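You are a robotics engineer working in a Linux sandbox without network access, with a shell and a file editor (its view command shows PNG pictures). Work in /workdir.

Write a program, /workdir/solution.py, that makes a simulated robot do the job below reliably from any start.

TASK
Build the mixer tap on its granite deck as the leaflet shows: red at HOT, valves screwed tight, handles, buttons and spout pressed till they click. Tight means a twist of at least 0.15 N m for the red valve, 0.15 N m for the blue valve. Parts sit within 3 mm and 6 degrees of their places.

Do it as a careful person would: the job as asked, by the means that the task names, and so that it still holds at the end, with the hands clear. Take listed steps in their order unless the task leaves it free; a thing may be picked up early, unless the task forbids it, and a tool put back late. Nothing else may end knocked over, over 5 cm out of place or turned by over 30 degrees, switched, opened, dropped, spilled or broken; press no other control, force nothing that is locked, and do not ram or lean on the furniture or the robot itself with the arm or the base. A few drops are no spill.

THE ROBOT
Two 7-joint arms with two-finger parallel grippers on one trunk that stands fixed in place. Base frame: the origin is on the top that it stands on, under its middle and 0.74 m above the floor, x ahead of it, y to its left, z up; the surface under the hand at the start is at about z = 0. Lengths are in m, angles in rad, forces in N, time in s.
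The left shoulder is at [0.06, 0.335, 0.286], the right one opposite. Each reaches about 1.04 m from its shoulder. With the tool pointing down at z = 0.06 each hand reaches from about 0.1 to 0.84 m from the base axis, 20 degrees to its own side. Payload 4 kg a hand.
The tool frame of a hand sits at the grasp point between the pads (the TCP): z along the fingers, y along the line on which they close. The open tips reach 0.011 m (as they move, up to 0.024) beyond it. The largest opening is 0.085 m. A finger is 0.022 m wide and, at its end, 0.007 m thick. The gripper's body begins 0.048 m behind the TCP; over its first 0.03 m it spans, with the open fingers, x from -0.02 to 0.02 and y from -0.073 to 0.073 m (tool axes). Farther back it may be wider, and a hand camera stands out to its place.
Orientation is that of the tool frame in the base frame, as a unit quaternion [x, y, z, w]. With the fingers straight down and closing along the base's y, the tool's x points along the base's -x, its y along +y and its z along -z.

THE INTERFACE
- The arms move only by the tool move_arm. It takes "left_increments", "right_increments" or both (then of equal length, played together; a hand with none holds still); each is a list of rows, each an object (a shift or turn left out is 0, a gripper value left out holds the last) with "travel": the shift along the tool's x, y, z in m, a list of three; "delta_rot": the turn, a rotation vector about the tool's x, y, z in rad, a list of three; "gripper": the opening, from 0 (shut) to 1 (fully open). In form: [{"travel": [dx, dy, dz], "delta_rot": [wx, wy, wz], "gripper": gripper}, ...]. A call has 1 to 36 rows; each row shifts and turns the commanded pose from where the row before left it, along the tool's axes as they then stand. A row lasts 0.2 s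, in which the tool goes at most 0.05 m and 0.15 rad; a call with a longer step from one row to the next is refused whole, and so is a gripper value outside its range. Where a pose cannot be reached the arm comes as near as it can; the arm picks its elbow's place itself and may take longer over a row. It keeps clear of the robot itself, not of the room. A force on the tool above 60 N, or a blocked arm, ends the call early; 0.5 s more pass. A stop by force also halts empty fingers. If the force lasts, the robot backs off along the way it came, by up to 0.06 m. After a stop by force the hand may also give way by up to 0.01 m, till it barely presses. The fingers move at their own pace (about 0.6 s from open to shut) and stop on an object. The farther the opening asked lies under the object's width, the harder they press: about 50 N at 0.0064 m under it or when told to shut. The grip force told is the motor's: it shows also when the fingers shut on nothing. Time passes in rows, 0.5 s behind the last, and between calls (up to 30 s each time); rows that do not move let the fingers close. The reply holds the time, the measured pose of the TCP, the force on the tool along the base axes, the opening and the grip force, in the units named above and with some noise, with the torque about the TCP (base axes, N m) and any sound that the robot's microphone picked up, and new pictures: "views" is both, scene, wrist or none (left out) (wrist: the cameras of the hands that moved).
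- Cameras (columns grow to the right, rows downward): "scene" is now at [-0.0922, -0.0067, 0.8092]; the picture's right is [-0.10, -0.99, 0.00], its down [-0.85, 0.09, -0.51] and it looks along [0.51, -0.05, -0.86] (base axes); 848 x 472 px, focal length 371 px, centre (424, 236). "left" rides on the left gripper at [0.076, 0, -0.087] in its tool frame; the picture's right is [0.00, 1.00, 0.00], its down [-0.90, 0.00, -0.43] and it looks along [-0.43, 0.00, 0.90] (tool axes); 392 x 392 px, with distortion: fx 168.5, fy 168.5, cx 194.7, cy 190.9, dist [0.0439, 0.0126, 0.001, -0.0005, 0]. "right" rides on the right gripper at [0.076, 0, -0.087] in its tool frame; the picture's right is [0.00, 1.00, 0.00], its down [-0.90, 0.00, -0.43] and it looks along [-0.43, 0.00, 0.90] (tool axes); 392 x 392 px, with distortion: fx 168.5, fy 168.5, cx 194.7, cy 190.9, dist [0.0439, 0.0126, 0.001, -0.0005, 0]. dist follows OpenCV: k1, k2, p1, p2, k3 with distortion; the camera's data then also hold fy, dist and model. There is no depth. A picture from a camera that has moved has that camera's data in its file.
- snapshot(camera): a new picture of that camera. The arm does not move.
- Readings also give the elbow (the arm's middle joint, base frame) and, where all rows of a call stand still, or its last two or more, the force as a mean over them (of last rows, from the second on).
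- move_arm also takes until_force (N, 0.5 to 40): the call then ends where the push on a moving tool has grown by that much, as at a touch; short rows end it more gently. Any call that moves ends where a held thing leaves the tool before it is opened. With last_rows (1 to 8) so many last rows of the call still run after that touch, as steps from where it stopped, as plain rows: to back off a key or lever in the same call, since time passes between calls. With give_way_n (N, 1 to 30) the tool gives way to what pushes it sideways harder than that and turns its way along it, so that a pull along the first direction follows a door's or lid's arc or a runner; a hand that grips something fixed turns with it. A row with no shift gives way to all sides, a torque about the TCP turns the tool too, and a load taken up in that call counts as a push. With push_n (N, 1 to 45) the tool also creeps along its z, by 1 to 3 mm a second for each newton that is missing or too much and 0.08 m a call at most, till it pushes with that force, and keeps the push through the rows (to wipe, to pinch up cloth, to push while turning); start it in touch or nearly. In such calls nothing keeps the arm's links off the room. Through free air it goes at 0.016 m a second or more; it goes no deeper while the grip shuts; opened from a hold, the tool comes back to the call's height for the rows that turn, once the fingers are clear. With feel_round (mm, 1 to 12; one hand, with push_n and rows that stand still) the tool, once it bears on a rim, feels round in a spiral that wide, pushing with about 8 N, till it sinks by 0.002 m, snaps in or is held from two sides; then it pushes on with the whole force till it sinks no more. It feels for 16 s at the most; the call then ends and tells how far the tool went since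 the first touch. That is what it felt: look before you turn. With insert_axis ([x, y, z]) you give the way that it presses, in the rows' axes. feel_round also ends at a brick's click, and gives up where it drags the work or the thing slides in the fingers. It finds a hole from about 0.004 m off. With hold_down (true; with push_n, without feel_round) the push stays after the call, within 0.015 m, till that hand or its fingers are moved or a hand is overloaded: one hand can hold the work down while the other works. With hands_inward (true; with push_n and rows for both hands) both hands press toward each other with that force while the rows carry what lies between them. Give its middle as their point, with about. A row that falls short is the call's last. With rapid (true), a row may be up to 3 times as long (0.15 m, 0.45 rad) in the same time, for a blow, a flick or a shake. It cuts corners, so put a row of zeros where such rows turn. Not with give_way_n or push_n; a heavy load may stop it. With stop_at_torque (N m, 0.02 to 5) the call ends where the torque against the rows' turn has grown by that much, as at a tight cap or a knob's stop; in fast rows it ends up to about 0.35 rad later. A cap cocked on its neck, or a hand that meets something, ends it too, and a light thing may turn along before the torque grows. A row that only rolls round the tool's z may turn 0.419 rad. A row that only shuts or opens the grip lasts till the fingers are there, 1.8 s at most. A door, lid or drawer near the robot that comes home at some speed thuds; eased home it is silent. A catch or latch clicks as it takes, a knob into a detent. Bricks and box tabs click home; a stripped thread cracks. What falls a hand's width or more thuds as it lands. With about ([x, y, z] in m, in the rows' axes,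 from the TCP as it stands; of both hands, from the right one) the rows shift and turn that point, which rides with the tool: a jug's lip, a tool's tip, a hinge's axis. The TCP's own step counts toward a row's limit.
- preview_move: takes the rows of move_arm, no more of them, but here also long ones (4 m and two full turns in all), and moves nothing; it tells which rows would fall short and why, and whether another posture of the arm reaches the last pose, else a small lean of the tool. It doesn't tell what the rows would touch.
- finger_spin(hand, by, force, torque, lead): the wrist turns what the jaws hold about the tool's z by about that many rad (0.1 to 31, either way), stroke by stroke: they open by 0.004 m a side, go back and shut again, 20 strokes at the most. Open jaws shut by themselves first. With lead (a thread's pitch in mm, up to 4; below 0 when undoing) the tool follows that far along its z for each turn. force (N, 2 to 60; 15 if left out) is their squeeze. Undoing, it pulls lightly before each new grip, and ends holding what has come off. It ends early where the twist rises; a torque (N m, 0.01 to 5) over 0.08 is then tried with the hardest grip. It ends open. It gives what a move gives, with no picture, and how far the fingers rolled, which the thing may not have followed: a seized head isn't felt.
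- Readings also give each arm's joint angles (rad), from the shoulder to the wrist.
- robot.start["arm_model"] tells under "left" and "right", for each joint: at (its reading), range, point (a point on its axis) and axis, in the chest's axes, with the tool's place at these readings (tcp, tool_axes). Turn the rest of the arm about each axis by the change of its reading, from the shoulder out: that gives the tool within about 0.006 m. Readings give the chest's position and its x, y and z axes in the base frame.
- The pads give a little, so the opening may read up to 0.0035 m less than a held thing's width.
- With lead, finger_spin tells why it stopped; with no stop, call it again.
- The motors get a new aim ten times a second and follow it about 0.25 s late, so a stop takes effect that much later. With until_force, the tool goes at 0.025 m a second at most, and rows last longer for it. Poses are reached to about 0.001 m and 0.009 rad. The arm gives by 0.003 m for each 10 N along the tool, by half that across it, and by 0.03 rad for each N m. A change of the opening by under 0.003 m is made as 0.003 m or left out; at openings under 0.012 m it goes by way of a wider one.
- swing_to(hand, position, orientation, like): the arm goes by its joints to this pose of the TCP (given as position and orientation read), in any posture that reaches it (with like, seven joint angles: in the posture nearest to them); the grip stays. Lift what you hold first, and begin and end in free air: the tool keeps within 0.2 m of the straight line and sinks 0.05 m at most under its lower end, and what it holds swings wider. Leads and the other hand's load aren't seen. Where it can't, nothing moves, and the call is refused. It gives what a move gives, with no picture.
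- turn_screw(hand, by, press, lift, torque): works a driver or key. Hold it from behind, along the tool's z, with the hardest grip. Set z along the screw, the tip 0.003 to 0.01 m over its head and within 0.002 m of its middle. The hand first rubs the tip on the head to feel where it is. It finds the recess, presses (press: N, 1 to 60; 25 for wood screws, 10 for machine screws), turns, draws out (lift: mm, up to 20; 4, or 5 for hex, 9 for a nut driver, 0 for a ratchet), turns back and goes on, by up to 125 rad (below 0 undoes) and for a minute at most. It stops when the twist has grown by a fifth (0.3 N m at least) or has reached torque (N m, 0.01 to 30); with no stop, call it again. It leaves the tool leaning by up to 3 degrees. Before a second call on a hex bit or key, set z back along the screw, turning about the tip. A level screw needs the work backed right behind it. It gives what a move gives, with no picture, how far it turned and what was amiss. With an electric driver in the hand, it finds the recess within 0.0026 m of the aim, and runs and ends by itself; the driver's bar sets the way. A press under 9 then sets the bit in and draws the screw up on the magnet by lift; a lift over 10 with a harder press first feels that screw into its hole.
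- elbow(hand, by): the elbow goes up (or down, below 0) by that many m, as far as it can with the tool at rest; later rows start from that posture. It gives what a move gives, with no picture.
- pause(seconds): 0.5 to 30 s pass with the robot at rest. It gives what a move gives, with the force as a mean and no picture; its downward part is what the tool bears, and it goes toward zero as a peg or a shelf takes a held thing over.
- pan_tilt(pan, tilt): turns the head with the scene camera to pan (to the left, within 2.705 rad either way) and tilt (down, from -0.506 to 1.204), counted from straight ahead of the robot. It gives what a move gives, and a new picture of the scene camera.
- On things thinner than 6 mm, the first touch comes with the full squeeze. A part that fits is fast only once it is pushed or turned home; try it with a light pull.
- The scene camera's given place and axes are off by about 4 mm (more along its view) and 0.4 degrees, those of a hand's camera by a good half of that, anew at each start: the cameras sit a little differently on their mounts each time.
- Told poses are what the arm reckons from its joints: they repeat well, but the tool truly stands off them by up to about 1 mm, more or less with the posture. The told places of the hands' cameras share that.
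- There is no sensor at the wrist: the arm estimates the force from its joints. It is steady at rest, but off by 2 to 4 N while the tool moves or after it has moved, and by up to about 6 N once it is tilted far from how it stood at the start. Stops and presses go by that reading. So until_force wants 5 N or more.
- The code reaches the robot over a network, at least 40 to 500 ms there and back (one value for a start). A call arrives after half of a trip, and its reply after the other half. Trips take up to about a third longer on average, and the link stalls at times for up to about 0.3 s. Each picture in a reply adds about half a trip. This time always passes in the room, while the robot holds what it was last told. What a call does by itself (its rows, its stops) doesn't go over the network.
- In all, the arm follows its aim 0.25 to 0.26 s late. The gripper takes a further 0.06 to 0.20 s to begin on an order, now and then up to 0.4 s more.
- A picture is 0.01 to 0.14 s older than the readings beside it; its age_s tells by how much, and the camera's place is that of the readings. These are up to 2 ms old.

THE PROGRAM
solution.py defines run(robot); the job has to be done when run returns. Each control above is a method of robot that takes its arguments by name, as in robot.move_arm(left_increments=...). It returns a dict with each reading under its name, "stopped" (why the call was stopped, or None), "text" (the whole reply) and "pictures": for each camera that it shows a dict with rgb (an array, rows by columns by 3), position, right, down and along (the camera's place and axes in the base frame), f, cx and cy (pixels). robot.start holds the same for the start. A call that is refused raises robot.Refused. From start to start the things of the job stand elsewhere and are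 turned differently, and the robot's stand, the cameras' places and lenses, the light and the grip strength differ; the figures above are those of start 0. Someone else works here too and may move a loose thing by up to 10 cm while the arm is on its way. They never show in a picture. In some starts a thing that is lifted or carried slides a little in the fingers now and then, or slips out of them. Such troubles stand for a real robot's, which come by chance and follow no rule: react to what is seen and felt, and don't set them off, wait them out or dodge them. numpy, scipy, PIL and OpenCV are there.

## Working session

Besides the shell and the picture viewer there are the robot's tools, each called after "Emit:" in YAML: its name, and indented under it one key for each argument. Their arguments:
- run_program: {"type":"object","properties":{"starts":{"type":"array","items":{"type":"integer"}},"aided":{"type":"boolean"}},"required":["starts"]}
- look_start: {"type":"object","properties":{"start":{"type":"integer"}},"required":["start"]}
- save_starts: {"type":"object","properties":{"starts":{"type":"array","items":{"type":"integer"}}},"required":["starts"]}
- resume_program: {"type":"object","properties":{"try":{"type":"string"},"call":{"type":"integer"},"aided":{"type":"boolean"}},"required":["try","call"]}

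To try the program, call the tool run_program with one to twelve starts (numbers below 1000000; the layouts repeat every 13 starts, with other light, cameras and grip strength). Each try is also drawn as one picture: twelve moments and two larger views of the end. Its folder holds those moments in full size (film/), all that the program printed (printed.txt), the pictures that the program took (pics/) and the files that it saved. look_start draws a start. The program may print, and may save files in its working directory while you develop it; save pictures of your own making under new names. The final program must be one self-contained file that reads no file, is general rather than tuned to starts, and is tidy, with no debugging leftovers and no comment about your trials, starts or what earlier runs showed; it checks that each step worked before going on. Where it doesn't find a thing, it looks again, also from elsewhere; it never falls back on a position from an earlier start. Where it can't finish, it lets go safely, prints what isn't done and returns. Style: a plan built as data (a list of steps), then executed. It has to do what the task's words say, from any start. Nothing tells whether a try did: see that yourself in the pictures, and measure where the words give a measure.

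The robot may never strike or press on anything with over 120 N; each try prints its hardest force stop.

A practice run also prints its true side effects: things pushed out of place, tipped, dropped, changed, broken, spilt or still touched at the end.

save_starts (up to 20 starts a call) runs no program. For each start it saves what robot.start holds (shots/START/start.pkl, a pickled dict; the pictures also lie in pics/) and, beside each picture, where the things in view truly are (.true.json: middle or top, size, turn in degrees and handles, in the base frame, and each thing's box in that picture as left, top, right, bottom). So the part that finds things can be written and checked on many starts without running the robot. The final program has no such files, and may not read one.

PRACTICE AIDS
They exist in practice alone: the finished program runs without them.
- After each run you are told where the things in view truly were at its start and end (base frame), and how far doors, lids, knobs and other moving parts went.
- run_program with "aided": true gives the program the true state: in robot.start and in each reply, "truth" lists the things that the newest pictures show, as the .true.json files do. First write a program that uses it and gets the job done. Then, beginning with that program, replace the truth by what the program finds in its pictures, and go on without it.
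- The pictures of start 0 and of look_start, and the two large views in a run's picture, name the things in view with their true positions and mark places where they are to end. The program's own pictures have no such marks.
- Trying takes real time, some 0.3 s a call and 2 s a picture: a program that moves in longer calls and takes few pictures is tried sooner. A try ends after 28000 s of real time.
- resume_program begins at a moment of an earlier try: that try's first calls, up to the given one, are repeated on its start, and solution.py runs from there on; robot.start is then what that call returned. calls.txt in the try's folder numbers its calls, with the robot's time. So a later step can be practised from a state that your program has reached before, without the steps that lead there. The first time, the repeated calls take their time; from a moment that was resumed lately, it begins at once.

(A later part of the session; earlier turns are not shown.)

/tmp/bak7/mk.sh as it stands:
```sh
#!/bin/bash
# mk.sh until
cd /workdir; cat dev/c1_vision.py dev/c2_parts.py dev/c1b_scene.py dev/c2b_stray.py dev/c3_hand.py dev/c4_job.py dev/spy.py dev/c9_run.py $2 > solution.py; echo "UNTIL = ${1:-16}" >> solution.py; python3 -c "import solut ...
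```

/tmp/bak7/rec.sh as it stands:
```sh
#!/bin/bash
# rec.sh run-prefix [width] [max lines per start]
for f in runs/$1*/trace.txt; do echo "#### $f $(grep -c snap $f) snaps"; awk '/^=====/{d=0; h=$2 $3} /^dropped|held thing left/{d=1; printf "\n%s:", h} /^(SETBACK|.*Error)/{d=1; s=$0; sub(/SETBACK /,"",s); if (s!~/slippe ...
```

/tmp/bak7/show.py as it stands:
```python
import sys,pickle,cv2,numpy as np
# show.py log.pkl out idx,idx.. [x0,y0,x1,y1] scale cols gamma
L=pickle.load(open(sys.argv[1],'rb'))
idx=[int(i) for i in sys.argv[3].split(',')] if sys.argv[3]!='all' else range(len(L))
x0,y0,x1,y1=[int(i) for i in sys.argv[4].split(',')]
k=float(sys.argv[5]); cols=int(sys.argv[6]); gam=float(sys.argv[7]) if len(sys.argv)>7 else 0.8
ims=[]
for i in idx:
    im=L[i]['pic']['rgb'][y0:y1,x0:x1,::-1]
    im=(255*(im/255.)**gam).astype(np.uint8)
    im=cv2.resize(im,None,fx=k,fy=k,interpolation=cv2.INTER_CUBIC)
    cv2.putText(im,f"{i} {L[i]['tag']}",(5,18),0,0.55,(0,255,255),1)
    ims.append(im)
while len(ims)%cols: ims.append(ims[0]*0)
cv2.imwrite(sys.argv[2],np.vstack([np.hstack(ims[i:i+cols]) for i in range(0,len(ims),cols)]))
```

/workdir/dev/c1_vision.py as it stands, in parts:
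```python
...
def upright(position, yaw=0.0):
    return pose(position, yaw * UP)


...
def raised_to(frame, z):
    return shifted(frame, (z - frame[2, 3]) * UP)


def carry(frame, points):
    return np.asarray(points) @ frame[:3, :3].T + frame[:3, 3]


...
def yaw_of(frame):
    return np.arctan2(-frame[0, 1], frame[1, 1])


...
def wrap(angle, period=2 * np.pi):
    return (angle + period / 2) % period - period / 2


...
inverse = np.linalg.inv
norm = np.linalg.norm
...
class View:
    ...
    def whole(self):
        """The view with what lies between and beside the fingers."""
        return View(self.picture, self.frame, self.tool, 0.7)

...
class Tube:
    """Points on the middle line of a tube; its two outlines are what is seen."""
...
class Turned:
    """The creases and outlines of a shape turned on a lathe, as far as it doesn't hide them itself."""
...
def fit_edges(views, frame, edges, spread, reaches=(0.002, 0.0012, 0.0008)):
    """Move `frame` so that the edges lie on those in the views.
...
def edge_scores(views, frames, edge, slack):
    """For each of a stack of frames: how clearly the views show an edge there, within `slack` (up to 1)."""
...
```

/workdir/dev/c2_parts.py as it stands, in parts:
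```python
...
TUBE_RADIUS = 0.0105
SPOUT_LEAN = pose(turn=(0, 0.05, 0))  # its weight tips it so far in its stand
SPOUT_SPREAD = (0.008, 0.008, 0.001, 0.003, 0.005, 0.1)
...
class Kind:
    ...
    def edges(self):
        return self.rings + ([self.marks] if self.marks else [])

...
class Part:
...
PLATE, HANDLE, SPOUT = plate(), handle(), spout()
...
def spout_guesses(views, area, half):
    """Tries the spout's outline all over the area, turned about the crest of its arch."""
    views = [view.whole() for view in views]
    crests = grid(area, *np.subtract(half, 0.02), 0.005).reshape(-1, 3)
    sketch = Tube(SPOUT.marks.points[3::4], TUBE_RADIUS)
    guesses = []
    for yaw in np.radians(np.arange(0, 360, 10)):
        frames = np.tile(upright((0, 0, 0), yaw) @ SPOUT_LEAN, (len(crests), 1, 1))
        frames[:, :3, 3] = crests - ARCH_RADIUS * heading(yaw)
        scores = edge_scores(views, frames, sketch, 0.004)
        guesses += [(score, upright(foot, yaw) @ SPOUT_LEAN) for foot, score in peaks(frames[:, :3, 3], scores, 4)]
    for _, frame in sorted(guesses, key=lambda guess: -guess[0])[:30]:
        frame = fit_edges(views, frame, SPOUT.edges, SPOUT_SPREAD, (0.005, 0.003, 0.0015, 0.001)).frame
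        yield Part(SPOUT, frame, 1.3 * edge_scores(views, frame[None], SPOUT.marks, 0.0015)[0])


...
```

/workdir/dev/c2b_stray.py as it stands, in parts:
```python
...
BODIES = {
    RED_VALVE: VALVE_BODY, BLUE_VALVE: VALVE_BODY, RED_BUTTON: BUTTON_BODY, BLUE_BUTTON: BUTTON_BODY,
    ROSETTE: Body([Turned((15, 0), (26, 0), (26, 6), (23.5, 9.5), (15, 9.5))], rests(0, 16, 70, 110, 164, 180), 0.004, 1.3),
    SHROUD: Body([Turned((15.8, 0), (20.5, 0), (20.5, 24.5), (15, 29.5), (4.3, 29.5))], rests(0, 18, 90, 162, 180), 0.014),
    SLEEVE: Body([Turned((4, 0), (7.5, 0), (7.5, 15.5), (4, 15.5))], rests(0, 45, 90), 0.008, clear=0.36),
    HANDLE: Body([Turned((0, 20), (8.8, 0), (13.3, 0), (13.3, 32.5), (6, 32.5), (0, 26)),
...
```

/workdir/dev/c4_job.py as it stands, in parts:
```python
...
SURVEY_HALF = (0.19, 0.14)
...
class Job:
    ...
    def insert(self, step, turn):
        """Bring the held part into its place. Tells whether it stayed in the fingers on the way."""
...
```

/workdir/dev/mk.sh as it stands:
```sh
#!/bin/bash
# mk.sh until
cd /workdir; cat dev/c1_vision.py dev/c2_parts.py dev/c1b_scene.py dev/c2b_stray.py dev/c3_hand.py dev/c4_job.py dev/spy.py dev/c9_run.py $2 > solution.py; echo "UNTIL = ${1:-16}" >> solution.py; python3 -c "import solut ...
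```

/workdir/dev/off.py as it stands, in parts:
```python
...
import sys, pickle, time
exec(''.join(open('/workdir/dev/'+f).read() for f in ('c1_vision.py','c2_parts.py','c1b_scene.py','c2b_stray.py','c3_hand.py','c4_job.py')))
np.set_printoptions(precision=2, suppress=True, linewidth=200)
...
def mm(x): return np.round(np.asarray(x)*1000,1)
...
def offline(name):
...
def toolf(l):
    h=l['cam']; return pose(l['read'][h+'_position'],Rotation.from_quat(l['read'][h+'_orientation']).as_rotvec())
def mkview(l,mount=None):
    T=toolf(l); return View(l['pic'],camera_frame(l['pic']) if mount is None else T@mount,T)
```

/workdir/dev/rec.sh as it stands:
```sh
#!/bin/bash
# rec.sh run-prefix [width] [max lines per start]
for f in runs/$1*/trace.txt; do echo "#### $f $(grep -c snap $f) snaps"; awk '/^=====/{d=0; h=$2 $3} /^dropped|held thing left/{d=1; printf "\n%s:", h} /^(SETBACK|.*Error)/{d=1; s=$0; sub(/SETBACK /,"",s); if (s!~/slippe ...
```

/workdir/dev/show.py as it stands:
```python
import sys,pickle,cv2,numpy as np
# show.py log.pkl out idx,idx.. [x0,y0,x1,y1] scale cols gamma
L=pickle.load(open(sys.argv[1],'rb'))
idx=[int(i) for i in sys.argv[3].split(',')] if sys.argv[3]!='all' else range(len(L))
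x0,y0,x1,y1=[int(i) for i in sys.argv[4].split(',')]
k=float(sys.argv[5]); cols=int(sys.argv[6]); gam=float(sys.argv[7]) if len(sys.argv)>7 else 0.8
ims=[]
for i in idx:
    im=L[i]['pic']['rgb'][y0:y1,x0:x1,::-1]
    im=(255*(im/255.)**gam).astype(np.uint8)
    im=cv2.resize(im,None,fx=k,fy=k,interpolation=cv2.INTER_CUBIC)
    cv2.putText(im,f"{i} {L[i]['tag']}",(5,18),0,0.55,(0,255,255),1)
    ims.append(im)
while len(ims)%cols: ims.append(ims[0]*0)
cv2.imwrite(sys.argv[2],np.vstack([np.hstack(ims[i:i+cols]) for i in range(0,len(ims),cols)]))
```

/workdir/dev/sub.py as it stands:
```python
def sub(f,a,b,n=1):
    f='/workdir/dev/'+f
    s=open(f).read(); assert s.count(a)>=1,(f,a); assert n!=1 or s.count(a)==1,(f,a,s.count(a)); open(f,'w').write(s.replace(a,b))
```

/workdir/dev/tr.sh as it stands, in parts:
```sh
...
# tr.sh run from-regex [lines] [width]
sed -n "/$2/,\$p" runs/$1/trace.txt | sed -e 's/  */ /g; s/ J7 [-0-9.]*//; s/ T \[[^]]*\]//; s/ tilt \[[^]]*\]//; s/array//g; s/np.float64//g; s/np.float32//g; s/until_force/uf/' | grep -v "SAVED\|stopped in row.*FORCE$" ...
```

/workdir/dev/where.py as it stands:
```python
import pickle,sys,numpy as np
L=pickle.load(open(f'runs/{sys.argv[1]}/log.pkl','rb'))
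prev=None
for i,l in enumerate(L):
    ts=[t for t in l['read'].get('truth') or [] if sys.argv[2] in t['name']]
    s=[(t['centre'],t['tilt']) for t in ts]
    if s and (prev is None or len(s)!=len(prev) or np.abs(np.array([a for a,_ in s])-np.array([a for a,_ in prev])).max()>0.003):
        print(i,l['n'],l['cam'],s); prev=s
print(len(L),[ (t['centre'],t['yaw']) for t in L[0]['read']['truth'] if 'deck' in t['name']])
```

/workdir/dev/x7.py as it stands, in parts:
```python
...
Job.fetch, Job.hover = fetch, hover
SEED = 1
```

```bash
cd /workdir; sed -n 306,335p runs/033_start74/trace.txt | grep "study\|new\|plan\|^A\|^B\|spots" | cut -c1-200; sed -n 608,660p runs/033_start74/trace.txt | sed -e 's/  */ /g; s/ J7 [-0-9.]*//; s/ T \[[^]]*\]//; s/ tilt \[[^]]*\]//' | cut -c1-140 | head -40; grep -h -A8 "===== spout" runs/033*/trace.txt runs/03[12]*/trace.txt | grep "^[AB] " | awk '{if($1=="A") printf "\nA %s", $NF; else {for(i=1;i<NF;i++) if($i=="AB") printf " B %s AB %s", $(i-1), $NF}}' | tr '\n' ';'
```

```text
study [337.7  79.    0. ] 4 (np.float64(0.0), 90, array([359.9, 148.3,  50.8]), '')
study [ 508.4 -211.5   73.4] 4 (np.float64(0.14), 17, array([ 505.2, -238.4,  124.4]), '')
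new [array([267.,  90.,   0.])]
study [267.  90.   0.] 4 (np.float64(0.5), 0, array([263.1,  89.7,  24.7]), '')
plan left cost 0.0 lean 0.0 0.0 to tilt 0 [397.7 -69.6  93.4] room 10.1
A [-0.1  0.1  0. ] r[ 0. -0.  0.] 0.85
B [-0.  -0.1  0.1] r[0. 0. 0.] 0.93 AB [-0.  -0.   0.1] r[0. 0. 0.] 0.83
430 879.7 R swing_to [ 419.8 -539.6 399.9] yaw -118.9 F [-1.9, -0.3, -0.1] w 0.0295 0.0 
plan left cost 0.8 lean -0.05 0.0 to tilt 0 [ 452.4 -140.5 104.4] room 76.9
preview left hand would fall short: row 2 (row 2: the arm would meet the robot's body; short by 0.124 m and 0.244 rad; another posture of th
434 884.6 L 19 [85.0] [189.4 124.9 191.5] yaw -11.4 F [0.7, -0.4, 1.5] w 0.0853 0.1 pic101 
436 889.5 L 21 [85.0] [161.5 94.1 190.1] yaw 134.5 F [-0.2, -1.1, 2.0] w 0.0853 0.1 pic102 
A [ 2.1 -1.3 0.5] r[ 0.3 -1.3 22.1] 0.41
437 892.8 L 13 [37.0] [191.2 115.5 206.3] yaw 45.5 F [0.9, -0.3, 2.8] w 0.0368 0.1 pic103 
B [ 0.3 0.4 -0.2] r[ 0.5 0.1 -0. ] 0.33 AB [ 0.1 0.5 -0.1] r[ 2. -0.3 -5.6] 0.42
SETBACK it is not where it was
439 895.9 L 12 [85.0] [209.8 182. 219.6] yaw 127.6 F [-0.1, -1.2, 1.3] w 0.0853 0.0 pic104 
441 897.6 L 5 [85.0] [ 80. 170.3 219.3] yaw 127.9 F [1.3, 0.3, -0.4] w 0.0853 0.2 pic105 
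443 899.5 L 4 [85.0] [ 89. 75.7 219.9] yaw 127.9 F [0.7, -0.4, 0.1] w 0.0853 0.0 pic106 
445 907.2 L 7 [85.0] [286. 192.7 228.5] yaw 135.0 F [1.8, -1.9, 2.4] w 0.0853 0.0 pic107 
447 908.9 L 5 [85.0] [158.4 163.8 228.3] yaw 134.9 F [0.7, -0.7, 1.1] w 0.0853 0.2 pic108 
449 910.6 L 4 [85.0] [180.3 71.5 229.5] yaw 135.0 F [1.7, 2.3, 1.2] w 0.0853 0.0 pic109 
plan left cost 0.77 lean 0.05 -0.0 to tilt 0 [ 452.4 -140.5 104.4] room 76.5
452 917.6 L 3 [85.0] [154.2 86.3 190.4] yaw 135.0 F [1.2, -2.4, 1.1] w 0.0853 0.1 pic110 
454 919.3 L 5 [85.0] [ 55.8 184. 189.1] yaw 135.1 F [1.0, 0.1, 2.3] w 0.0853 0.1 pic111 
A [-0.5 -0.2 -0.3] r[-0.3 0.1 4.8] 0.67
455 922.5 L 13 [37.0] [130.8 54.1 205.1] yaw 45.3 F [0.2, -0.7, 0.7] w 0.0372 0.0 pic112 
B [ 1. -0. -0.2] r[-0.4 0.1 0.3] 0.47 AB [ 0. -0.2 -0.2] r[-1.2 -0.2 1.6] 0.61
truth 
456 926.0 L 14 {'until_force': 10} [130.3 53.1 135.6] yaw 45.3 F [0.3, -1.7, 0.4] w 0.0372 0.1 
457 926.8 L 1 [130.5 54.1 130.9] yaw 45.3 F [0.1, -1.6, 0.5] w 0.0372 0.1 
458 927.9 L 1 [0.0] [130.3 53.9 131.1] yaw 45.4 F [0.3, -1.5, 0.6] w 0.0209 39.7 
459 928.9 L 2 [130.4 54.1 161.6] yaw 45.3 F [1.7, -0.9, -0.9] w 0.0209 39.7 
460 933.5 L 20 [ 453. -140.2 252.6] yaw 37.7 F [3.0, -0.7, -0.7] w 0.0209 39.7 pic113 
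deck [-0.4 -0.3 -0.1] r[-0. 0. -1.3]
461 936.8 L 11 [ 452. -140.5 354.1] yaw 37.6 F [1.0, -0.1, -2.0] w 0.0209 39.8 
preview right hand would fall short: row 2 (row 2: joint 6 at its end (1 is at the shoulder); short by 0.116 m and 0.454 rad; no clear postu
preview right hand would fall short: row 1 (row 1: joint 6 at its end (1 is at the shoulder); short by 0.022 m and 0.122 rad; another postur
preview right hand would fall short: row 1 (row 1: joint 6 at its end (1 is at the shoulder); short by 0.005 m and 0.035 rad; another postur
preview right hand would fall short: row 1 (row 1: joint 6 at its end (1 is at the shoulder); short by 0.024 m and 0.122 rad; another postur
467 941.2 R 17 [85.0] [ 558.1 -216.4 187.5] yaw -35.1 F [-2.2, 3.1, 0.0] w 0.0853 0.0 pic114 
468 942.8 R 4 [ 588.9 -237.4 321.7] yaw -33.3 F [-2.0, 1.2, -0.5] w 0.0853 0.0 
469 943.8 R 2 [ 588.3 -237.3 379.6] yaw -31.7 F [-2.4, 2.4, -0.8] w 0.0853 0.0 
470 947.0 R swing_to [ 419.8 -540. 399.6] yaw -118.7 F [-1.6, 0.4, -0.2] w 0.0853 0.0 
watch 0.85 0.3 [ 0.2 -0.4 0.1] r[-0. -0. 3.6] [0.6 0. 0. ] 
471 950.3 L 12 [ 452.4 -140.8 253.5] yaw 37.6 F [0.9, -1.8, -2.2] w 0.0209 39.8 pic115 
deck [ 0.4 -0. 0.3] r[-0. 0. -1.9]
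;A 0.52 B 0.52 AB 0.52;A 0.41;A 0.62 B 0.58 AB 0.55;A 0.61 B 0.55 AB 0.57;A 0.53 B 0.53 AB 0.5;A 0.54 B 0.45 AB 0.5;A 0.64 B 0.52 AB 0.52;A 0.63 B 0.52 AB 0.55;A 0.58 B 0.53 AB 0.57;A 0.69 B 0.61 AB 0.6;A 0.59 B 0.51 AB 0.55;A 0.48 B 0.34 AB 0.48
```

```bash
cd /workdir; cat > dev/t_flip.py <<'E'
from off import *
import glob,os
for run in sorted(glob.glob('/workdir/runs/03[123]*'))[::1]:
    b=os.path.basename(run)
    st=sorted(glob.glob(f'/workdir/state/{b}_*.pkl'),key=lambda s:int(s.split('_')[-1][:-4]))
    job=offline(os.path.basename(st[0])[:-4])
    L=pickle.load(open(run+'/log.pkl','rb'))
    ls=[l for l in L if l['tag']=='' and l['cam']!='scene']
    sp=[p for p in job.loose if p.kind is SPOUT]
    if not sp: print(b,'none'); continue
    f=sp[0].frame
    mounts={h.side:h.mount for h in job.hands}
    ls=sorted([l for l in ls if abs(l['read'][l['cam']+'_position'][2]-0.2)<0.04 and norm((toolf(l)[:3,3]-job.mats[0][:3,3])[:2])<0.2],key=lambda l:l['n'])[-3:]
    views=[mkview(l,mounts[l['cam']]).whole() for l in ls]
    g=f@inverse(SPOUT_LEAN)@upright((0.098,0,0),np.pi)@SPOUT_LEAN
    g=fit_edges(views,g,SPOUT.edges,SPOUT_SPREAD,(0.005, 0.003, 0.0015, 0.001)).frame
    fl=Turned((17,19),(17,29),(10.5,29))
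    out=[]
    for fr in (f,g):
        out.append([round(float(edge_scores(views,fr[None],e,0.0015)[0]),2) for e in (SPOUT.marks,Tube(SPOUT.marks.points[:14],TUBE_RADIUS),BODIES[SPOUT].edges[2])])
    print(b,len(views),out, mm(carry(inverse(job.mats[0]),f[:3,3])[:2]), round(np.degrees(wrap(yaw_of(f)-yaw_of(job.mats[0])))))
E
cd dev; python3 t_flip.py
```

```text
031_start52 3 [[0.58, 0.38, 0.11], [0.46, 0.05, -0.0]] [-121.4   57.4] 1
031_start53 3 [[0.56, 0.43, 0.06], [0.46, 0.12, -0.03]] [-127.    56.7] 1
031_start54 3 [[0.69, 0.61, 0.07], [0.54, 0.15, -0.01]] [-125.4   62.4] 0
031_start55 3 [[0.58, 0.44, 0.15], [0.47, 0.07, 0.01]] [-120.7   53.4] -1
031_start57 3 [[0.58, 0.63, 0.17], [0.45, 0.24, -0.0]] [-126.6   60.3] 0
031_start59 3 [[0.61, 0.51, 0.06], [0.47, 0.05, 0.02]] [-121.2   55.6] -1
031_start60 3 [[0.69, 0.59, 0.13], [0.55, 0.14, 0.02]] [-126.    62.7] -2
032_start61 3 [[0.62, 0.48, 0.18], [0.48, 0.07, -0.01]] [-132.1   56.6] 2
032_start62 3 [[0.63, 0.49, 0.11], [0.51, 0.13, 0.0]] [-127.8   60. ] -2
032_start64 3 [[0.67, 0.56, 0.11], [0.54, 0.16, -0.01]] [-127.9   70.8] -1
032_start65 3 [[0.63, 0.52, 0.16], [0.47, 0.06, -0.01]] [-130.5   60.6] 1
032_start66 3 [[0.57, 0.46, 0.17], [0.42, 0.03, -0.03]] [-123.2   62.1] -2
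032_start67 3 [[0.66, 0.5, 0.12], [0.57, 0.25, -0.0]] [-122.5   56.1] 0
032_start68 3 [[0.58, 0.39, 0.16], [0.47, 0.02, -0.0]] [-127.1   54.8] -1
032_start70 3 [[0.7, 0.69, 0.08], [0.48, -0.01, -0.0]] [-122.1   62.9] 0
032_start72 3 [[0.66, 0.57, 0.15], [0.52, 0.1, -0.01]] [-121.1   67. ] -1
033_start73 3 [[0.65, 0.52, 0.06], [0.59, 0.29, 0.03]] [-122.1   62.2] -3
033_start74 3 [[0.53, 0.17, -0.02], [0.64, 0.48, 0.19]] [-23.   57.9] 180
033_start75 3 [[0.63, 0.61, 0.22], [0.51, 0.21, -0.01]] [-117.9   73.8] -2
033_start76 3 [[0.47, 0.45, 0.15], [0.38, 0.09, -0.02]] [-120.4   60.9] 0
033_start77 3 [[0.6, 0.59, 0.28], [0.44, 0.05, 0.01]] [-126.2   68.2] 0
033_start78 3 [[0.56, 0.44, 0.17], [0.45, 0.01, 0.0]] [-129.    59.9] 1
```

```bash
cd /workdir; python3 - <<'E'
import sys; sys.path.insert(0,'/workdir/dev')
from sub import sub
sub('c2_parts.py','''    sketch = Tube(SPOUT.marks.points[3::4], TUBE_RADIUS)
''','''    sketch = Tube(np.vstack([SPOUT.marks.points[1:16:2], SPOUT.marks.points[19::4]]), TUBE_RADIUS)
''')
sub('c2_parts.py','''    for _, frame in sorted(guesses, key=lambda guess: -guess[0])[:30]:
        frame = fit_edges(views, frame, SPOUT.edges, SPOUT_SPREAD, (0.005, 0.003, 0.0015, 0.001)).frame
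        yield Part(SPOUT, frame, 1.3 * edge_scores(views, frame[None], SPOUT.marks, 0.0015)[0])
''','''
    def fitted(frame):
        frame = fit_edges(views, frame, SPOUT.edges, SPOUT_SPREAD, (0.005, 0.003, 0.0015, 0.001)).frame
        return Part(SPOUT, frame, 1.3 * edge_scores(views, frame[None], SPOUT.marks, 0.0015)[0])

    parts = [fitted(frame) for _, frame in sorted(guesses, key=lambda guess: -guess[0])[:30]]
    likeliest = max(parts, key=lambda part: part.score).frame
    return parts + [fitted(likeliest @ inverse(SPOUT_LEAN) @ upright((0.098, 0, 0), np.pi) @ SPOUT_LEAN)]
''')
sub('c2_parts.py','''"""Tries the spout's outline all over the area, turned about the crest of its arch."""''','''"""Tries the spout's outline all over the area, turned about the crest of its arch, and the best one end for end."""''')
E
cat > dev/t_flip2.py <<'E'
from off import *
import glob,os
for run in sorted(glob.glob('/workdir/runs/03[123]*'))[::1]:
    b=os.path.basename(run)
    st=sorted(glob.glob(f'/workdir/state/{b}_*.pkl'),key=lambda s:int(s.split('_')[-1][:-4]))
    job=offline(os.path.basename(st[0])[:-4])
    L=pickle.load(open(run+'/log.pkl','rb'))
    ls=[l for l in L if l['tag']=='' and l['cam']!='scene']
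    mounts={h.side:h.mount for h in job.hands}
    ls=sorted([l for l in ls if abs(l['read'][l['cam']+'_position'][2]-0.2)<0.04 and norm((toolf(l)[:3,3]-job.mats[0][:3,3])[:2])<0.2],key=lambda l:l['n'])[-3:]
    views=[mkview(l,mounts[l['cam']]) for l in ls]
    t=time.time()
    g=spout_guesses(views,raised_to(job.mats[0],SPOUT.stored),SURVEY_HALF)
    best=max(g,key=lambda p:p.score); f=best.frame
    print(b,g.index(best),round(best.score,2),sum(norm(p.frame[:3,3]-f[:3,3])<0.004 for p in g), mm(carry(inverse(job.mats[0]),f[:3,3])[:2]), round(np.degrees(wrap(yaw_of(f)-yaw_of(job.mats[0])))),round(time.time()-t,1),end=' | ')
E
cd dev; python3 t_flip2.py
```

```text
031_start52 2 0.76 3 [-121.4   57.4] 1 5.3 | 031_start53 25 0.73 4 [-126.7   55.9] 1 4.6 | 031_start54 0 0.89 11 [-125.8   63. ] 0 4.8 | 031_start55 0 0.76 1 [-120.7   53.4] -1 4.6 | 031_start57 0 0.75 8 [-126.6   60.3] 0 4.6 | 031_start59 0 0.79 5 [-121.2   55.6] -1 4.7 | 031_start60 1 0.9 6 [-126.    62.7] -2 5.0 | 032_start61 0 0.8 4 [-132.    56.5] 3 4.7 | 032_start62 0 0.82 7 [-127.8   60. ] -2 4.9 | 032_start64 2 0.87 4 [-127.9   70.8] -1 4.8 | 032_start65 0 0.81 4 [-130.5   60.6] 1 5.0 | 032_start66 2 0.73 3 [-123.4   63. ] -2 4.8 | 032_start67 0 0.85 8 [-122.1   58.2] -2 4.8 | 032_start68 18 0.75 3 [-127.1   54.8] -1 4.8 | 032_start70 0 0.91 6 [-122.1   62.9] 0 5.2 | 032_start72 0 0.85 6 [-121.2   67.6] -1 5.2 | 033_start73 0 0.84 6 [-122.1   62.2] -3 5.1 | 033_start74 1 0.82 3 [-123.6   57.6] -1 5.5 | 033_start75 1 0.82 8 [-117.9   73.8] -2 5.4 | 033_start76 0 0.61 2 [-120.4   60.9] 0 5.5 | 033_start77 4 0.78 4 [-126.2   68.2] 0 5.1 | 033_start78 0 0.73 5 [-129.    59.9] 1 5.3 | 
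```

```bash
cd /workdir; sed -i 's/^SEED = 1/SEED = 2/' dev/x7.py; echo "CHANCE = {'valve': 0.25, 'shroud': 0.15, 'sleeve': 0.2, 'handle': 0.25, 'button': 0.25, 'collar': 0.3, 'rosette': 0.15, 'bush': 0.3, 'plate': 0.5, 'spout': 0.4}" >> dev/x7.py; dev/mk.sh 16 dev/x7.py
```

```text
(no output)
```

Emit:
run_program:
  starts: [79,80,81,82,83,85,86,87]
  aided: true

```text
start 79: the program ran to its end; ended at 342 s after 156 calls; force stops 0; side effects: none; picture: runs/034_start79/film.png
truly, at the start (base frame, m): granite tap deck middle [0.441, -0.174, 0.062], turned 134.0 degrees; cover plate middle [0.712, -0.401, 0.022], turned -126.0 degrees; flat rosette middle [0.673, -0.233, 0.014], turned 144.0 degrees; bell shroud middle [0.374, 0.062, 0.024], turned 133.0 degrees; spline sleeve middle [0.327, 0.112, 0.017], turned 133.0 degrees; flat rosette middle [0.628, -0.294, 0.014], turned 144.0 degrees; bell shroud middle [0.323, 0.014, 0.024], turned 133.0 degrees; spline sleeve middle [0.283, 0.071, 0.017], turned 133.0 degrees; tall spout collar middle [0.589, -0.366, 0.024], turned 144.0 degrees; spout bush middle [0.575, -0.443, 0.014], turned 144.0 degrees; red valve middle [0.683, -0.33, 0.04], turned 144.0 degrees; cross handle middle [0.263, -0.031, 0.026], turned 133.0 degrees; red button middle [0.239, 0.118, 0.018], turned 133.0 degrees; blue valve middle [0.725, -0.274, 0.04], turned 144.0 degrees; cross handle middle [0.205, -0.087, 0.026], turned 133.0 degrees; blue button middle [0.28, 0.157, 0.018], turned 133.0 degrees
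truly, at the end (base frame, m): granite tap deck middle [0.441, -0.174, 0.062], turned 134.0 degrees; cover plate middle [0.527, -0.211, 0.101], turned 140.0 degrees; flat rosette middle [0.673, -0.233, 0.014], turned 144.0 degrees; bell shroud middle [0.374, 0.062, 0.024], turned 133.0 degrees; spline sleeve middle [0.327, 0.112, 0.017], turned 133.0 degrees; flat rosette middle [0.628, -0.294, 0.014], turned 144.0 degrees; bell shroud middle [0.323, 0.014, 0.024], turned 133.0 degrees; spline sleeve middle [0.283, 0.071, 0.017], turned 133.0 degrees; tall spout collar middle [0.589, -0.366, 0.024], turned 144.0 degrees; spout bush middle [0.575, -0.443, 0.014], turned 144.0 degrees; red valve middle [0.683, -0.33, 0.04], turned 144.0 degrees; cross handle middle [0.263, -0.031, 0.026], turned 133.0 degrees; red button middle [0.239, 0.118, 0.018], turned 133.0 degrees; blue valve middle [0.725, -0.274, 0.04], turned 144.0 degrees; cross handle middle [0.205, -0.087, 0.026], turned 133.0 degrees; blue button middle [0.28, 0.157, 0.018], turned 133.0 degrees
y", line 1820, in next_part
    self.recover(missing)
    ~~~~~~~~~~~~^^^^^^^^^
  File "solution.py", line 1632, in recover
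    part = self.search(kind)
  File "solution.py", line 1628, in search
    raise Stuck(f"the {kind.name}: it is not found")
<run_path>.Stuck: the cover plate: it is not found

start 80: the program ran to its end; ended at 1751 s after 778 calls; force stops 0; side effects: none; picture: runs/034_start80/film.png
truly, at the start (base frame, m): granite tap deck middle [0.459, 0.005, 0.062], turned 69.0 degrees; cover plate middle [0.445, -0.396, 0.022], turned 173.0 degrees; flat rosette middle [0.572, -0.28, 0.014], turned 83.0 degrees; bell shroud middle [0.565, 0.217, 0.024], turned 90.0 degrees; spline sleeve middle [0.565, 0.285, 0.017], turned 90.0 degrees; flat rosette middle [0.498, -0.271, 0.014], turned 83.0 degrees; bell shroud middle [0.495, 0.217, 0.024], turned 90.0 degrees; spline sleeve middle [0.505, 0.285, 0.017], turned 90.0 degrees; tall spout collar middle [0.415, -0.272, 0.024], turned 83.0 degrees; spout bush middle [0.341, -0.298, 0.014], turned 83.0 degrees; red valve middle [0.493, -0.337, 0.04], turned 83.0 degrees; cross handle middle [0.42, 0.225, 0.026], turned 90.0 degrees; red button middle [0.505, 0.35, 0.018], turned 90.0 degrees; blue valve middle [0.562, -0.345, 0.04], turned 83.0 degrees; cross handle middle [0.34, 0.225, 0.026], turned 90.0 degrees; blue button middle [0.562, 0.35, 0.018], turned 90.0 degrees
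truly, at the end (base frame, m): granite tap deck middle [0.459, 0.005, 0.062], turned 69.0 degrees; cover plate middle [0.459, 0.004, 0.078], turned -112.0 degrees; flat rosette middle [0.426, -0.079, 0.088], turned 130.0 degrees; bell shroud middle [0.427, -0.08, 0.108], turned -20.0 degrees; flat rosette middle [0.493, 0.089, 0.088], turned 130.0 degrees; bell shroud middle [0.493, 0.089, 0.108], turned -20.0 degrees; tall spout collar middle [0.46, 0.005, 0.098], turned -69.0 degrees; spout bush middle [0.459, 0.004, 0.118], turned 150.0 degrees; cross handle middle [0.426, -0.079, 0.14], turned 68.0 degrees; red button middle [0.426, -0.079, 0.159], turned -21.0 degrees; cross handle middle [0.492, 0.089, 0.14], turned 69.0 degrees; blue button middle [0.492, 0.089, 0.159], turned 9.0 degrees; swan neck spout middle [0.453, 0.18, 0.04], turned 70.0 degrees; valve board middle [0.453, -0.332, 0.012], turned 83.0 degrees
truly, parts that move: small carcass door turns from 0 (shut) to 100 (open) degrees: 0 at the start, 0 to 0 on the way, 0 at the end
tion.py", line 1820, in next_part
    self.recover(missing)
    ~~~~~~~~~~~~^^^^^^^^^
  File "solution.py", line 1632, in recover
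    part = self.search(kind)
  File "solution.py", line 1628, in search
    raise Stuck(f"the {kind.name}: it is not found")
<run_path>.Stuck: the spout: it is not found

start 81: the program ran to its end; ended at 1249 s after 963 calls; force stops 0; side effects: none; picture: runs/034_start81/film.png
truly, at the start (base frame, m): granite tap deck middle [0.454, -0.142, 0.062], turned 125.0 degrees; cover plate middle [0.74, -0.372, 0.022], turned -138.0 degrees; flat rosette middle [0.737, -0.2, 0.014], turned 132.0 degrees; bell shroud middle [0.395, 0.12, 0.024], turned 131.0 degrees; spline sleeve middle [0.35, 0.171, 0.017], turned 131.0 degrees; flat rosette middle [0.681, -0.25, 0.014], turned 132.0 degrees; bell shroud middle [0.342, 0.074, 0.024], turned 131.0 degrees; spline sleeve middle [0.305, 0.131, 0.017], turned 131.0 degrees; tall spout collar middle [0.627, -0.312, 0.024], turned 132.0 degrees; spout bush middle [0.598, -0.385, 0.014], turned 132.0 degrees; red valve middle [0.727, -0.297, 0.04], turned 132.0 degrees; cross handle middle [0.28, 0.03, 0.026], turned 131.0 degrees; red button middle [0.262, 0.18, 0.018], turned 131.0 degrees; blue valve middle [0.779, -0.251, 0.04], turned 132.0 degrees; cross handle middle [0.22, -0.023, 0.026], turned 131.0 degrees; blue button middle [0.305, 0.218, 0.018], turned 131.0 degrees
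truly, at the end (base frame, m): granite tap deck middle [0.454, -0.142, 0.062], turned 125.0 degrees; cover plate middle [0.453, -0.142, 0.078], turned 125.0 degrees; flat rosette middle [0.506, -0.217, 0.088], turned 95.0 degrees; bell shroud middle [0.505, -0.216, 0.108], turned 48.0 degrees; spline sleeve middle [0.072, 0.168, 0.007], turned -30.0 degrees; flat rosette middle [0.402, -0.069, 0.088], turned -146.0 degrees; bell shroud middle [0.403, -0.068, 0.108], turned -176.0 degrees; spline sleeve middle [0.305, 0.131, 0.017], turned 131.0 degrees; tall spout collar middle [0.627, -0.312, 0.024], turned 132.0 degrees; spout bush middle [0.598, -0.385, 0.014], turned 132.0 degrees; cross handle middle [0.28, 0.03, 0.026], turned 131.0 degrees; red button middle [0.262, 0.18, 0.018], turned 131.0 degrees; cross handle middle [0.22, -0.023, 0.026], turned 131.0 degrees; blue button middle [0.305, 0.218, 0.018], turned 131.0 degrees; swan neck spout middle [0.165, 0.088, 0.091], turned 131.0 degrees; mixer tap leaflet middle [0.267, -0.297, 0.133], turned 133.0 degrees
out(step)
    ~~~~~~~~~~~~~^^^^^^
  File "solution.py", line 2087, in carry_out
    self.persist(step, self.fit, step)
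    ~~~~~~~~~~~~^^^^^^^^^^^^^^^^^^^^^^
  File "solution.py", line 2078, in persist
    raise Stuck(f"{aim}: {trouble}")
<run_path>.Stuck: sleeve (hot): no hand can carry the sleeve

start 82: the program ran to its end; ended at 2020 s after 959 calls; force stops 0; side effects: none; picture: runs/034_start82/film.png
truly, at the start (base frame, m): granite tap deck middle [0.429, -0.1, 0.062], turned 137.0 degrees; cover plate middle [0.739, -0.392, 0.022], turned -135.0 degrees; flat rosette middle [0.726, -0.22, 0.014], turned 135.0 degrees; bell shroud middle [0.387, 0.129, 0.024], turned 135.0 degrees; spline sleeve middle [0.339, 0.177, 0.017], turned 135.0 degrees; flat rosette middle [0.673, -0.273, 0.014], turned 135.0 degrees; bell shroud middle [0.338, 0.079, 0.024], turned 135.0 degrees; spline sleeve middle [0.297, 0.134, 0.017], turned 135.0 degrees; tall spout collar middle [0.623, -0.339, 0.024], turned 135.0 degrees; spout bush middle [0.598, -0.413, 0.014], turned 135.0 degrees; red valve middle [0.722, -0.318, 0.04], turned 135.0 degrees; cross handle middle [0.279, 0.032, 0.026], turned 135.0 degrees; red button middle [0.251, 0.18, 0.018], turned 135.0 degrees; blue valve middle [0.771, -0.269, 0.04], turned 135.0 degrees; cross handle middle [0.223, -0.025, 0.026], turned 135.0 degrees; blue button middle [0.291, 0.221, 0.018], turned 135.0 degrees
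truly, at the end (base frame, m): granite tap deck middle [0.429, -0.1, 0.062], turned 137.0 degrees; cover plate middle [0.428, -0.1, 0.078], turned 137.0 degrees; flat rosette middle [0.496, -0.16, 0.088], turned 96.0 degrees; bell shroud middle [0.495, -0.161, 0.108], turned 47.0 degrees; flat rosette middle [0.363, -0.039, 0.088], turned 119.0 degrees; bell shroud middle [0.363, -0.039, 0.108], turned 13.0 degrees; tall spout collar middle [0.623, -0.339, 0.024], turned 135.0 degrees; spout bush middle [0.598, -0.413, 0.014], turned 135.0 degrees; cross handle middle [0.495, -0.161, 0.14], turned 138.0 degrees; red button middle [0.495, -0.161, 0.159], turned 138.0 degrees; cross handle middle [0.363, -0.039, 0.14], turned 138.0 degrees; blue button middle [0.343, 0.027, 0.009], turned 92.0 degrees; swan neck spout middle [0.159, 0.083, 0.091], turned 135.0 degrees; mixer tap leaflet middle [0.256, -0.287, 0.133], turned 136.0 degrees
~~~^^^^^^
  File "solution.py", line 2087, in carry_out
    self.persist(step, self.fit, step)
    ~~~~~~~~~~~~^^^^^^^^^^^^^^^^^^^^^^
  File "solution.py", line 2078, in persist
    raise Stuck(f"{aim}: {trouble}")
<run_path>.Stuck: blue button (cold): the fingers did not close on it as they should

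start 83: the program ran to its end; ended at 1239 s after 611 calls; force stops 0; side effects: none; picture: runs/034_start83/film.png
truly, at the start (base frame, m): granite tap deck middle [0.475, 0.1, 0.062], turned 97.0 degrees; cover plate middle [0.478, -0.293, 0.022], turned -174.0 degrees; flat rosette middle [0.576, -0.151, 0.014], turned 96.0 degrees; bell shroud middle [0.565, 0.317, 0.024], turned 90.0 degrees; spline sleeve middle [0.565, 0.385, 0.017], turned 90.0 degrees; flat rosette middle [0.501, -0.159, 0.014], turned 96.0 degrees; bell shroud middle [0.495, 0.317, 0.024], turned 90.0 degrees; spline sleeve middle [0.505, 0.385, 0.017], turned 90.0 degrees; tall spout collar middle [0.421, -0.179, 0.024], turned 96.0 degrees; spout bush middle [0.355, -0.221, 0.014], turned 96.0 degrees; red valve middle [0.511, -0.224, 0.04], turned 96.0 degrees; cross handle middle [0.42, 0.325, 0.026], turned 90.0 degrees; red button middle [0.505, 0.45, 0.018], turned 90.0 degrees; blue valve middle [0.581, -0.217, 0.04], turned 96.0 degrees; cross handle middle [0.34, 0.325, 0.026], turned 90.0 degrees; blue button middle [0.562, 0.45, 0.018], turned 90.0 degrees
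truly, at the end (base frame, m): granite tap deck middle [0.475, 0.1, 0.062], turned 97.0 degrees; cover plate middle [0.476, 0.101, 0.078], turned -83.0 degrees; flat rosette middle [0.486, 0.011, 0.088], turned -173.0 degrees; bell shroud middle [0.486, 0.01, 0.108], turned 103.0 degrees; flat rosette middle [0.465, 0.19, 0.088], turned 158.0 degrees; bell shroud middle [0.465, 0.19, 0.108], turned 52.0 degrees; tall spout collar middle [0.476, 0.1, 0.098], turned -160.0 degrees; spout bush middle [0.476, 0.1, 0.118], turned 157.0 degrees; cross handle middle [0.486, 0.011, 0.14], turned 97.0 degrees; red button middle [0.486, 0.011, 0.159], turned 26.0 degrees; cross handle middle [0.464, 0.189, 0.14], turned 97.0 degrees; blue button middle [0.464, 0.189, 0.159], turned 7.0 degrees; swan neck spout middle [0.517, 0.105, 0.184], turned 96.0 degrees; handle board middle [0.45, 0.386, 0.016], turned 90.0 degrees

start 85: the program ran to its end; ended at 1519 s after 782 calls; force stops 0; side effects: none; picture: runs/034_start85/film.png
truly, at the start (base frame, m): granite tap deck middle [0.504, 0.089, 0.062], turned 103.0 degrees; cover plate middle [0.458, -0.279, 0.022], turned -176.0 degrees; flat rosette middle [0.561, -0.141, 0.014], turned 94.0 degrees; bell shroud middle [0.557, 0.326, 0.024], turned 89.0 degrees; spline sleeve middle [0.559, 0.394, 0.017], turned 89.0 degrees; flat rosette middle [0.486, -0.146, 0.014], turned 94.0 degrees; bell shroud middle [0.487, 0.327, 0.024], turned 89.0 degrees; spline sleeve middle [0.499, 0.395, 0.017], turned 89.0 degrees; tall spout collar middle [0.405, -0.162, 0.024], turned 94.0 degrees; spout bush middle [0.337, -0.201, 0.014], turned 94.0 degrees; red valve middle [0.493, -0.212, 0.04],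 turned 94.0 degrees; cross handle middle [0.413, 0.336, 0.026], turned 89.0 degrees; red button middle [0.5, 0.46, 0.018], turned 89.0 degrees; blue valve middle [0.563, -0.207, 0.04], turned 94.0 degrees; cross handle middle [0.333, 0.338, 0.026], turned 89.0 degrees; blue button middle [0.557, 0.459, 0.018], turned 89.0 degrees
truly, at the end (base frame, m): granite tap deck middle [0.504, 0.089, 0.062], turned 103.0 degrees; cover plate middle [0.504, 0.09, 0.078], turned -77.0 degrees; flat rosette middle [0.525, 0.001, 0.088], turned 163.0 degrees; bell shroud middle [0.525, 0.002, 0.108], turned 13.0 degrees; flat rosette middle [0.484, 0.177, 0.088], turned 151.0 degrees; bell shroud middle [0.484, 0.177, 0.108], turned 12.0 degrees; tall spout collar middle [0.505, 0.089, 0.098], turned 69.0 degrees; cross handle middle [0.525, 0.002, 0.14], turned 13.0 degrees; red button middle [0.525, 0.002, 0.159], turned -18.0 degrees; cross handle middle [0.484, 0.177, 0.14], turned 13.0 degrees; blue button middle [0.484, 0.177, 0.159], turned -73.0 degrees; swan neck spout middle [0.545, 0.099, 0.184], turned 103.0 degrees; handle board middle [0.443, 0.397, 0.016], turned 90.0 degrees

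start 86: the program ran to its end; ended at 1508 s after 679 calls; force stops 0; side effects: none; picture: runs/034_start86/film.png
truly, at the start (base frame, m): granite tap deck middle [0.487, -0.025, 0.062], turned 85.0 degrees; cover plate middle [0.421, -0.403, 0.022], turned -178.0 degrees; flat rosette middle [0.528, -0.268, 0.014], turned 92.0 degrees; bell shroud middle [0.565, 0.216, 0.024], turned 92.0 degrees; spline sleeve middle [0.563, 0.284, 0.017], turned 92.0 degrees; flat rosette middle [0.453, -0.27, 0.014], turned 92.0 degrees; bell shroud middle [0.495, 0.214, 0.024], turned 92.0 degrees; spline sleeve middle [0.503, 0.282, 0.017], turned 92.0 degrees; tall spout collar middle [0.372, -0.285, 0.024], turned 92.0 degrees; spout bush middle [0.303, -0.322, 0.014], turned 92.0 degrees; red valve middle [0.459, -0.336, 0.04], turned 92.0 degrees; cross handle middle [0.42, 0.219, 0.026], turned 92.0 degrees; red button middle [0.501, 0.347, 0.018], turned 92.0 degrees; blue valve middle [0.529, -0.334, 0.04], turned 92.0 degrees; cross handle middle [0.34, 0.216, 0.026], turned 92.0 degrees; blue button middle [0.558, 0.349, 0.018], turned 92.0 degrees
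truly, at the end (base frame, m): granite tap deck middle [0.487, -0.025, 0.062], turned 85.0 degrees; cover plate middle [0.486, -0.025, 0.078], turned -95.0 degrees; flat rosette middle [0.48, -0.115, 0.088], turned 178.0 degrees; bell shroud middle [0.48, -0.115, 0.108], turned 85.0 degrees; flat rosette middle [0.494, 0.065, 0.088], turned 169.0 degrees; bell shroud middle [0.494, 0.064, 0.108], turned 24.0 degrees; tall spout collar middle [0.487, -0.026, 0.098], turned 54.0 degrees; spout bush middle [0.487, -0.025, 0.118], turned 28.0 degrees; cross handle middle [0.479, -0.115, 0.14], turned 85.0 degrees; red button middle [0.479, -0.115, 0.159], turned -121.0 degrees; cross handle middle [0.494, 0.065, 0.14], turned 85.0 degrees; blue button middle [0.494, 0.065, 0.159], turned -5.0 degrees; swan neck spout middle [0.529, -0.029, 0.184], turned 85.0 degrees; valve board middle [0.419, -0.338, 0.012], turned 92.0 degrees

start 87: the simulator could not run this start; take another
```

```bash
cd /workdir; dev/rec.sh 034 330 12 | grep -v "^$"
```

```text
#### runs/034_start79/trace.txt 0 snaps
coverplate: !it is not in its place
#### runs/034_start80/trace.txt 4 snaps
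coverplate: P(r c0.02 l-0.0,0 t0)
sleeve(hot): s.77@0 [0 -0 -0 ]t0 s.79@0 [0 -0 -0]t0 P(l c0.13 l0.0,-0 t0)
collar(middle): !it is not in its place s.42@90 [0 -0 0]t90 P(r c9.61 l-0.13,-0.13 t90)
collar(middle): s.47@91 [0 -0 0]t90 P(r c9.45 l-0.13,-0.13 t91) s.35@91 [0 0 -0]t90 P(r c2.26 l0.75,-0.67 t0)
collar(middle): s.69@0 [0 -0 -1]t0 P(r c0.03 l0.0,0 t0)
bush(middle): s.5@12 [-0 1 4 ]t0 P(r c3.15 l0.11,-0.08 t4) s.68@0 [1 0 -0]t0 P(r c0.03 l0.0,0 t0)
spout(middle): !it is not in its place s.58@48 [0 -0 0]t48 s s.17@65 [-81 -128 96]t48 s s.16@105 [-68 111 83]t48 s s
#### runs/034_start81/trace.txt 0 snaps
shroud(hot): s.57@0 [-0 -0 -1 ]t0 P(r c0.15 l0.0,0 t0)
sleeve(hot): s.24@90 [38 123 32]t90 s.13@108 [-8 29 116]t0 s.67@90 [-0 0 -0]t90 P(r c10.37 l-0.13,-0.13 t90) s.57@87 [-0 -0 -0]t90 !no hand can carry the sleeve s.55@90 [0 -0 0]t90 !no hand can carry the sleeve s.58@88 [0 0 -0]t90 !no hand can carry the sleeve s.55@91 [-0 0 -0]t90 !no hand can carry the sleeve s.52@88 [-0 0 -0]t
#### runs/034_start82/trace.txt 3 snaps
bluevalve: s.25@93 [-1 1 -1]t77 s.36@80 [-1 1 -0]t77 P(r c2.74 l-0.48,0.77 t0)
bluevalve: !it slipped in the fingers s.37@88 [-1 0 -0]t82 P(r c2.75 l-0.68,0 t0)
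bluevalve: s.39@83 [-0 0 -0]t80 P(r c2.58 l-0.68,0.65 t0) s.6@0 [0 0 -0]t0 P(r c0 l0.0,-0 t0) !it is not where it was s.67@0 [1 -0 -1 ]t0 P(r c0.13 l0.0,-0 t0)
rosette(cold): s.0@70 [-9 -2 94]t0 s.65@0 [0 0 -1]t0 P(r c0 l0.0,-0 t0)
sleeve(hot): s.86@0 [0 1 -0]t0 P(r c0.13 l0.0,-0 t0)
crosshandle: !it is not in its place s.16@70 [101 14 -9]t66 s.2@65 [114 55 -22 ]t66 P(r c8.08 l-0.37,0.69 t0) !the fingers did not close on it s.11@67 [114 15 -29]t66 s.22@67 [-0 0 0]t66 P(l c11.45 l0.23,0.23 t67) s.33@66 [-0 0 1]t66 P(l c2.27 l0.89,-0.05 t0) s.36@0 [-0 -0 1]t0 P(l c0.25 l0.0,-0 t0)
bluebutton: !it is not in its place s.0@40 [110 19 -0]t20 s.0@87 [10 -110 174]t20 s.0@77 [-44 524 -271]t20 A s.0@92 [35 -60 -173]t20 s.47@29 [0 0 -0]t20 P(r c22.34 l-0.13,-0 t0) !the hand met something on its wa s.38@30 [-0 0 0]t20 P(r c27.14 l-0.13,-0 t0) !the hand met something on its wa s.39@30 [-0 0 -0 ]t20 P(l c31.84 l0.46,
#### runs/034_start83/trace.txt 5 snaps
shroud(hot): !it is not in its place s.19@86 [72 -134 33]t0 s.4@90 [0 -0 -1 ]t90 s.4@89 [0 -0 -1 ]t90 P(l c10.56 l-0.01,-0.01 t89) s.51@88 [1 -0 -0]t90 P(l c1.99 l0.75,-0.63 t0) s.46@0 [-0 0 -1]t0 P(l c0.07 l0.0,-0 t0)
shroud(cold): s.46@11 [2 0 -2]t0 P(l c1.45 l-0.13,0.05 t4) s.48@0 [0 0 -1]t0 P(l c0.13 l0.0,-0 t0)
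crosshandle: !it is not in its place s.3@0 [0 0 -0]t0 s.31@0 [0 1 -0]t0 P(l c0.26 l0.0,-0 t0) !it is not where it was s.57@0 [0 0 -1]t0 s.66@0 [-0 0 0]t0 P(r c0.08 l0.0,0 t0)
#### runs/034_start85/trace.txt 5 snaps
coverplate: !it is not in its place P(r c0.11 l0.36,0 t0)
coverplate: !it slipped in the fingers P(r c0.11 l0.36,0 t0)
redvalve: s.56@0 [-0 0 -0]t0 s.56@0 [-0 -0 -0]t0 P(r c0.14 l0.0,0 t0)
rosette(cold): !it is not in its place s.38@0 [-0 -0 -0]t0 s.41@0 [-0 -0 -0]t0 P(r c2.25 l-0.01,-0.01 t0) s.48@0 [0 0 -1]t0 P(r c0.09 l0.0,0 t0)
bluebutton: !it is not in its place s.39@90 [-1 0 -0]t90 P(l c1.97 l-0.68,0.73 t0) s.59@0 [-0 -0 1]t0 P(l c0 l0.0,-0 t0)
collar(middle): !it is not in its place s.12@89 s.34@180 s.49@180 P(l c6.58 l-0.68,0.73 t90) s.18@91 [3 9 14]t90 s.06@89 [38 6 -125]t90 s.34@90 [-0 -0 -0]t90 P(l c1.74 l-0.68,0.73 t0) s.54@0 [-0 0 0 ]t0 P(l c0.08 l0.0,-0 t0)
collar(middle): !it is not in its place s.14@94 [22 -302 108]t90 s.0@89 [27 20 -384]t90 s.35@92 [0 0 0]t90 P(l c2.53 l-0.68,0.76 t0) s.56@0 [0 -0 0]t0 P(l c0.07 l0.0,-0 t0)
#### runs/034_start86/trace.txt 5 snaps
 !it does not go into its place s.6@0 [-0 -0 -0]t0 P(r c0.08 l0.0,0 t0)
rosette(hot): s.69@0 [-0 -0 -0]t0 P(r c0 l0.0,0 t0) !it is not where it was s.53@0 [0 1 -0]t0 s.54@0 [0 1 -0]t0 P(l c0.45 l0.0,-0 t0)
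shroud(hot): !it slipped in the fingers s.53@0 [0 1 -0]t0 P(l c0.45 l0.0,-0 t0)
sleeve(cold): s.77@0 [-0 1 -0]t0 P(l c0.12 l0.0,-0 t0)
crosshandle: s.33@0 [1 0 0]t0 s.39@0 [1 0 0]t0 P(l c0.22 l0.0,-0 t0)
redbutton: s.0@86 [-1 -29 84]t180 s.09@180 [-2 -4 -10]t180 s.76@180 [-0 1 -1]t180 P(l c6.69 l-0.68,0.73 t90) s.51@91 [0 0 0]t90 P(l c1.77 l-0.68,0.74 t0) s.69@0 [0 1 0]t0 P(l c0.07 l0.0,-0 t0)
bush(middle): s.66@0 [1 0 0 ]t0 P(l c0.14 l0.0,-0 t0)
```

```bash
cd /workdir; python3 dev/where.py 034_start79 plate; grep -n "pic\|slanted" runs/034_start79/trace.txt | sed -n 28,48p | awk '{print $1, ($1~/slanted/)?$0:$NF}' | tr '\n' ' '; python3 dev/show.py runs/034_start79/log.pkl v/k79a.png 32,33,34,35,36,37 0,0,392,300 1.1 3
```

```text
0 5 scene [([0.712, -0.401, 0.022], 0)]
19 48 right [([0.53, -0.207, 0.101], 20)]
21 59 right [([0.527, -0.211, 0.101], 21)]
69 [([0.441, -0.174, 0.062], 134.0)]
62:69 pic26 63:slanted 63:slanted [0.2 0.2 0.2 0.2 0.2 0.2 0.2 0.2] 64:71 pic27 65:73 pic28 66:75 pic29 67:slanted 67:slanted [0.2 0.2 0.2 0.2 0.2 0.2 0.2 0.2] 68:77 pic30 69:79 pic31 70:81 pic32 71:slanted 71:slanted [0.1 0.1 0.1 0.1 0.1 0.1 0.1 0.1] 72:83 pic33 73:85 pic34 74:87 pic35 75:slanted 75:slanted [0.1 0.1 0.2 0.1 0.1 0.1 0.1 0.1] 76:89 pic36 77:91 pic37 78:93 pic38 79:slanted 79:slanted [0.2 0.2 0.2 0.2 0.2 0.2 0.1 0.2] 80:95 pic39 81:97 pic40 82:99 pic41 
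```

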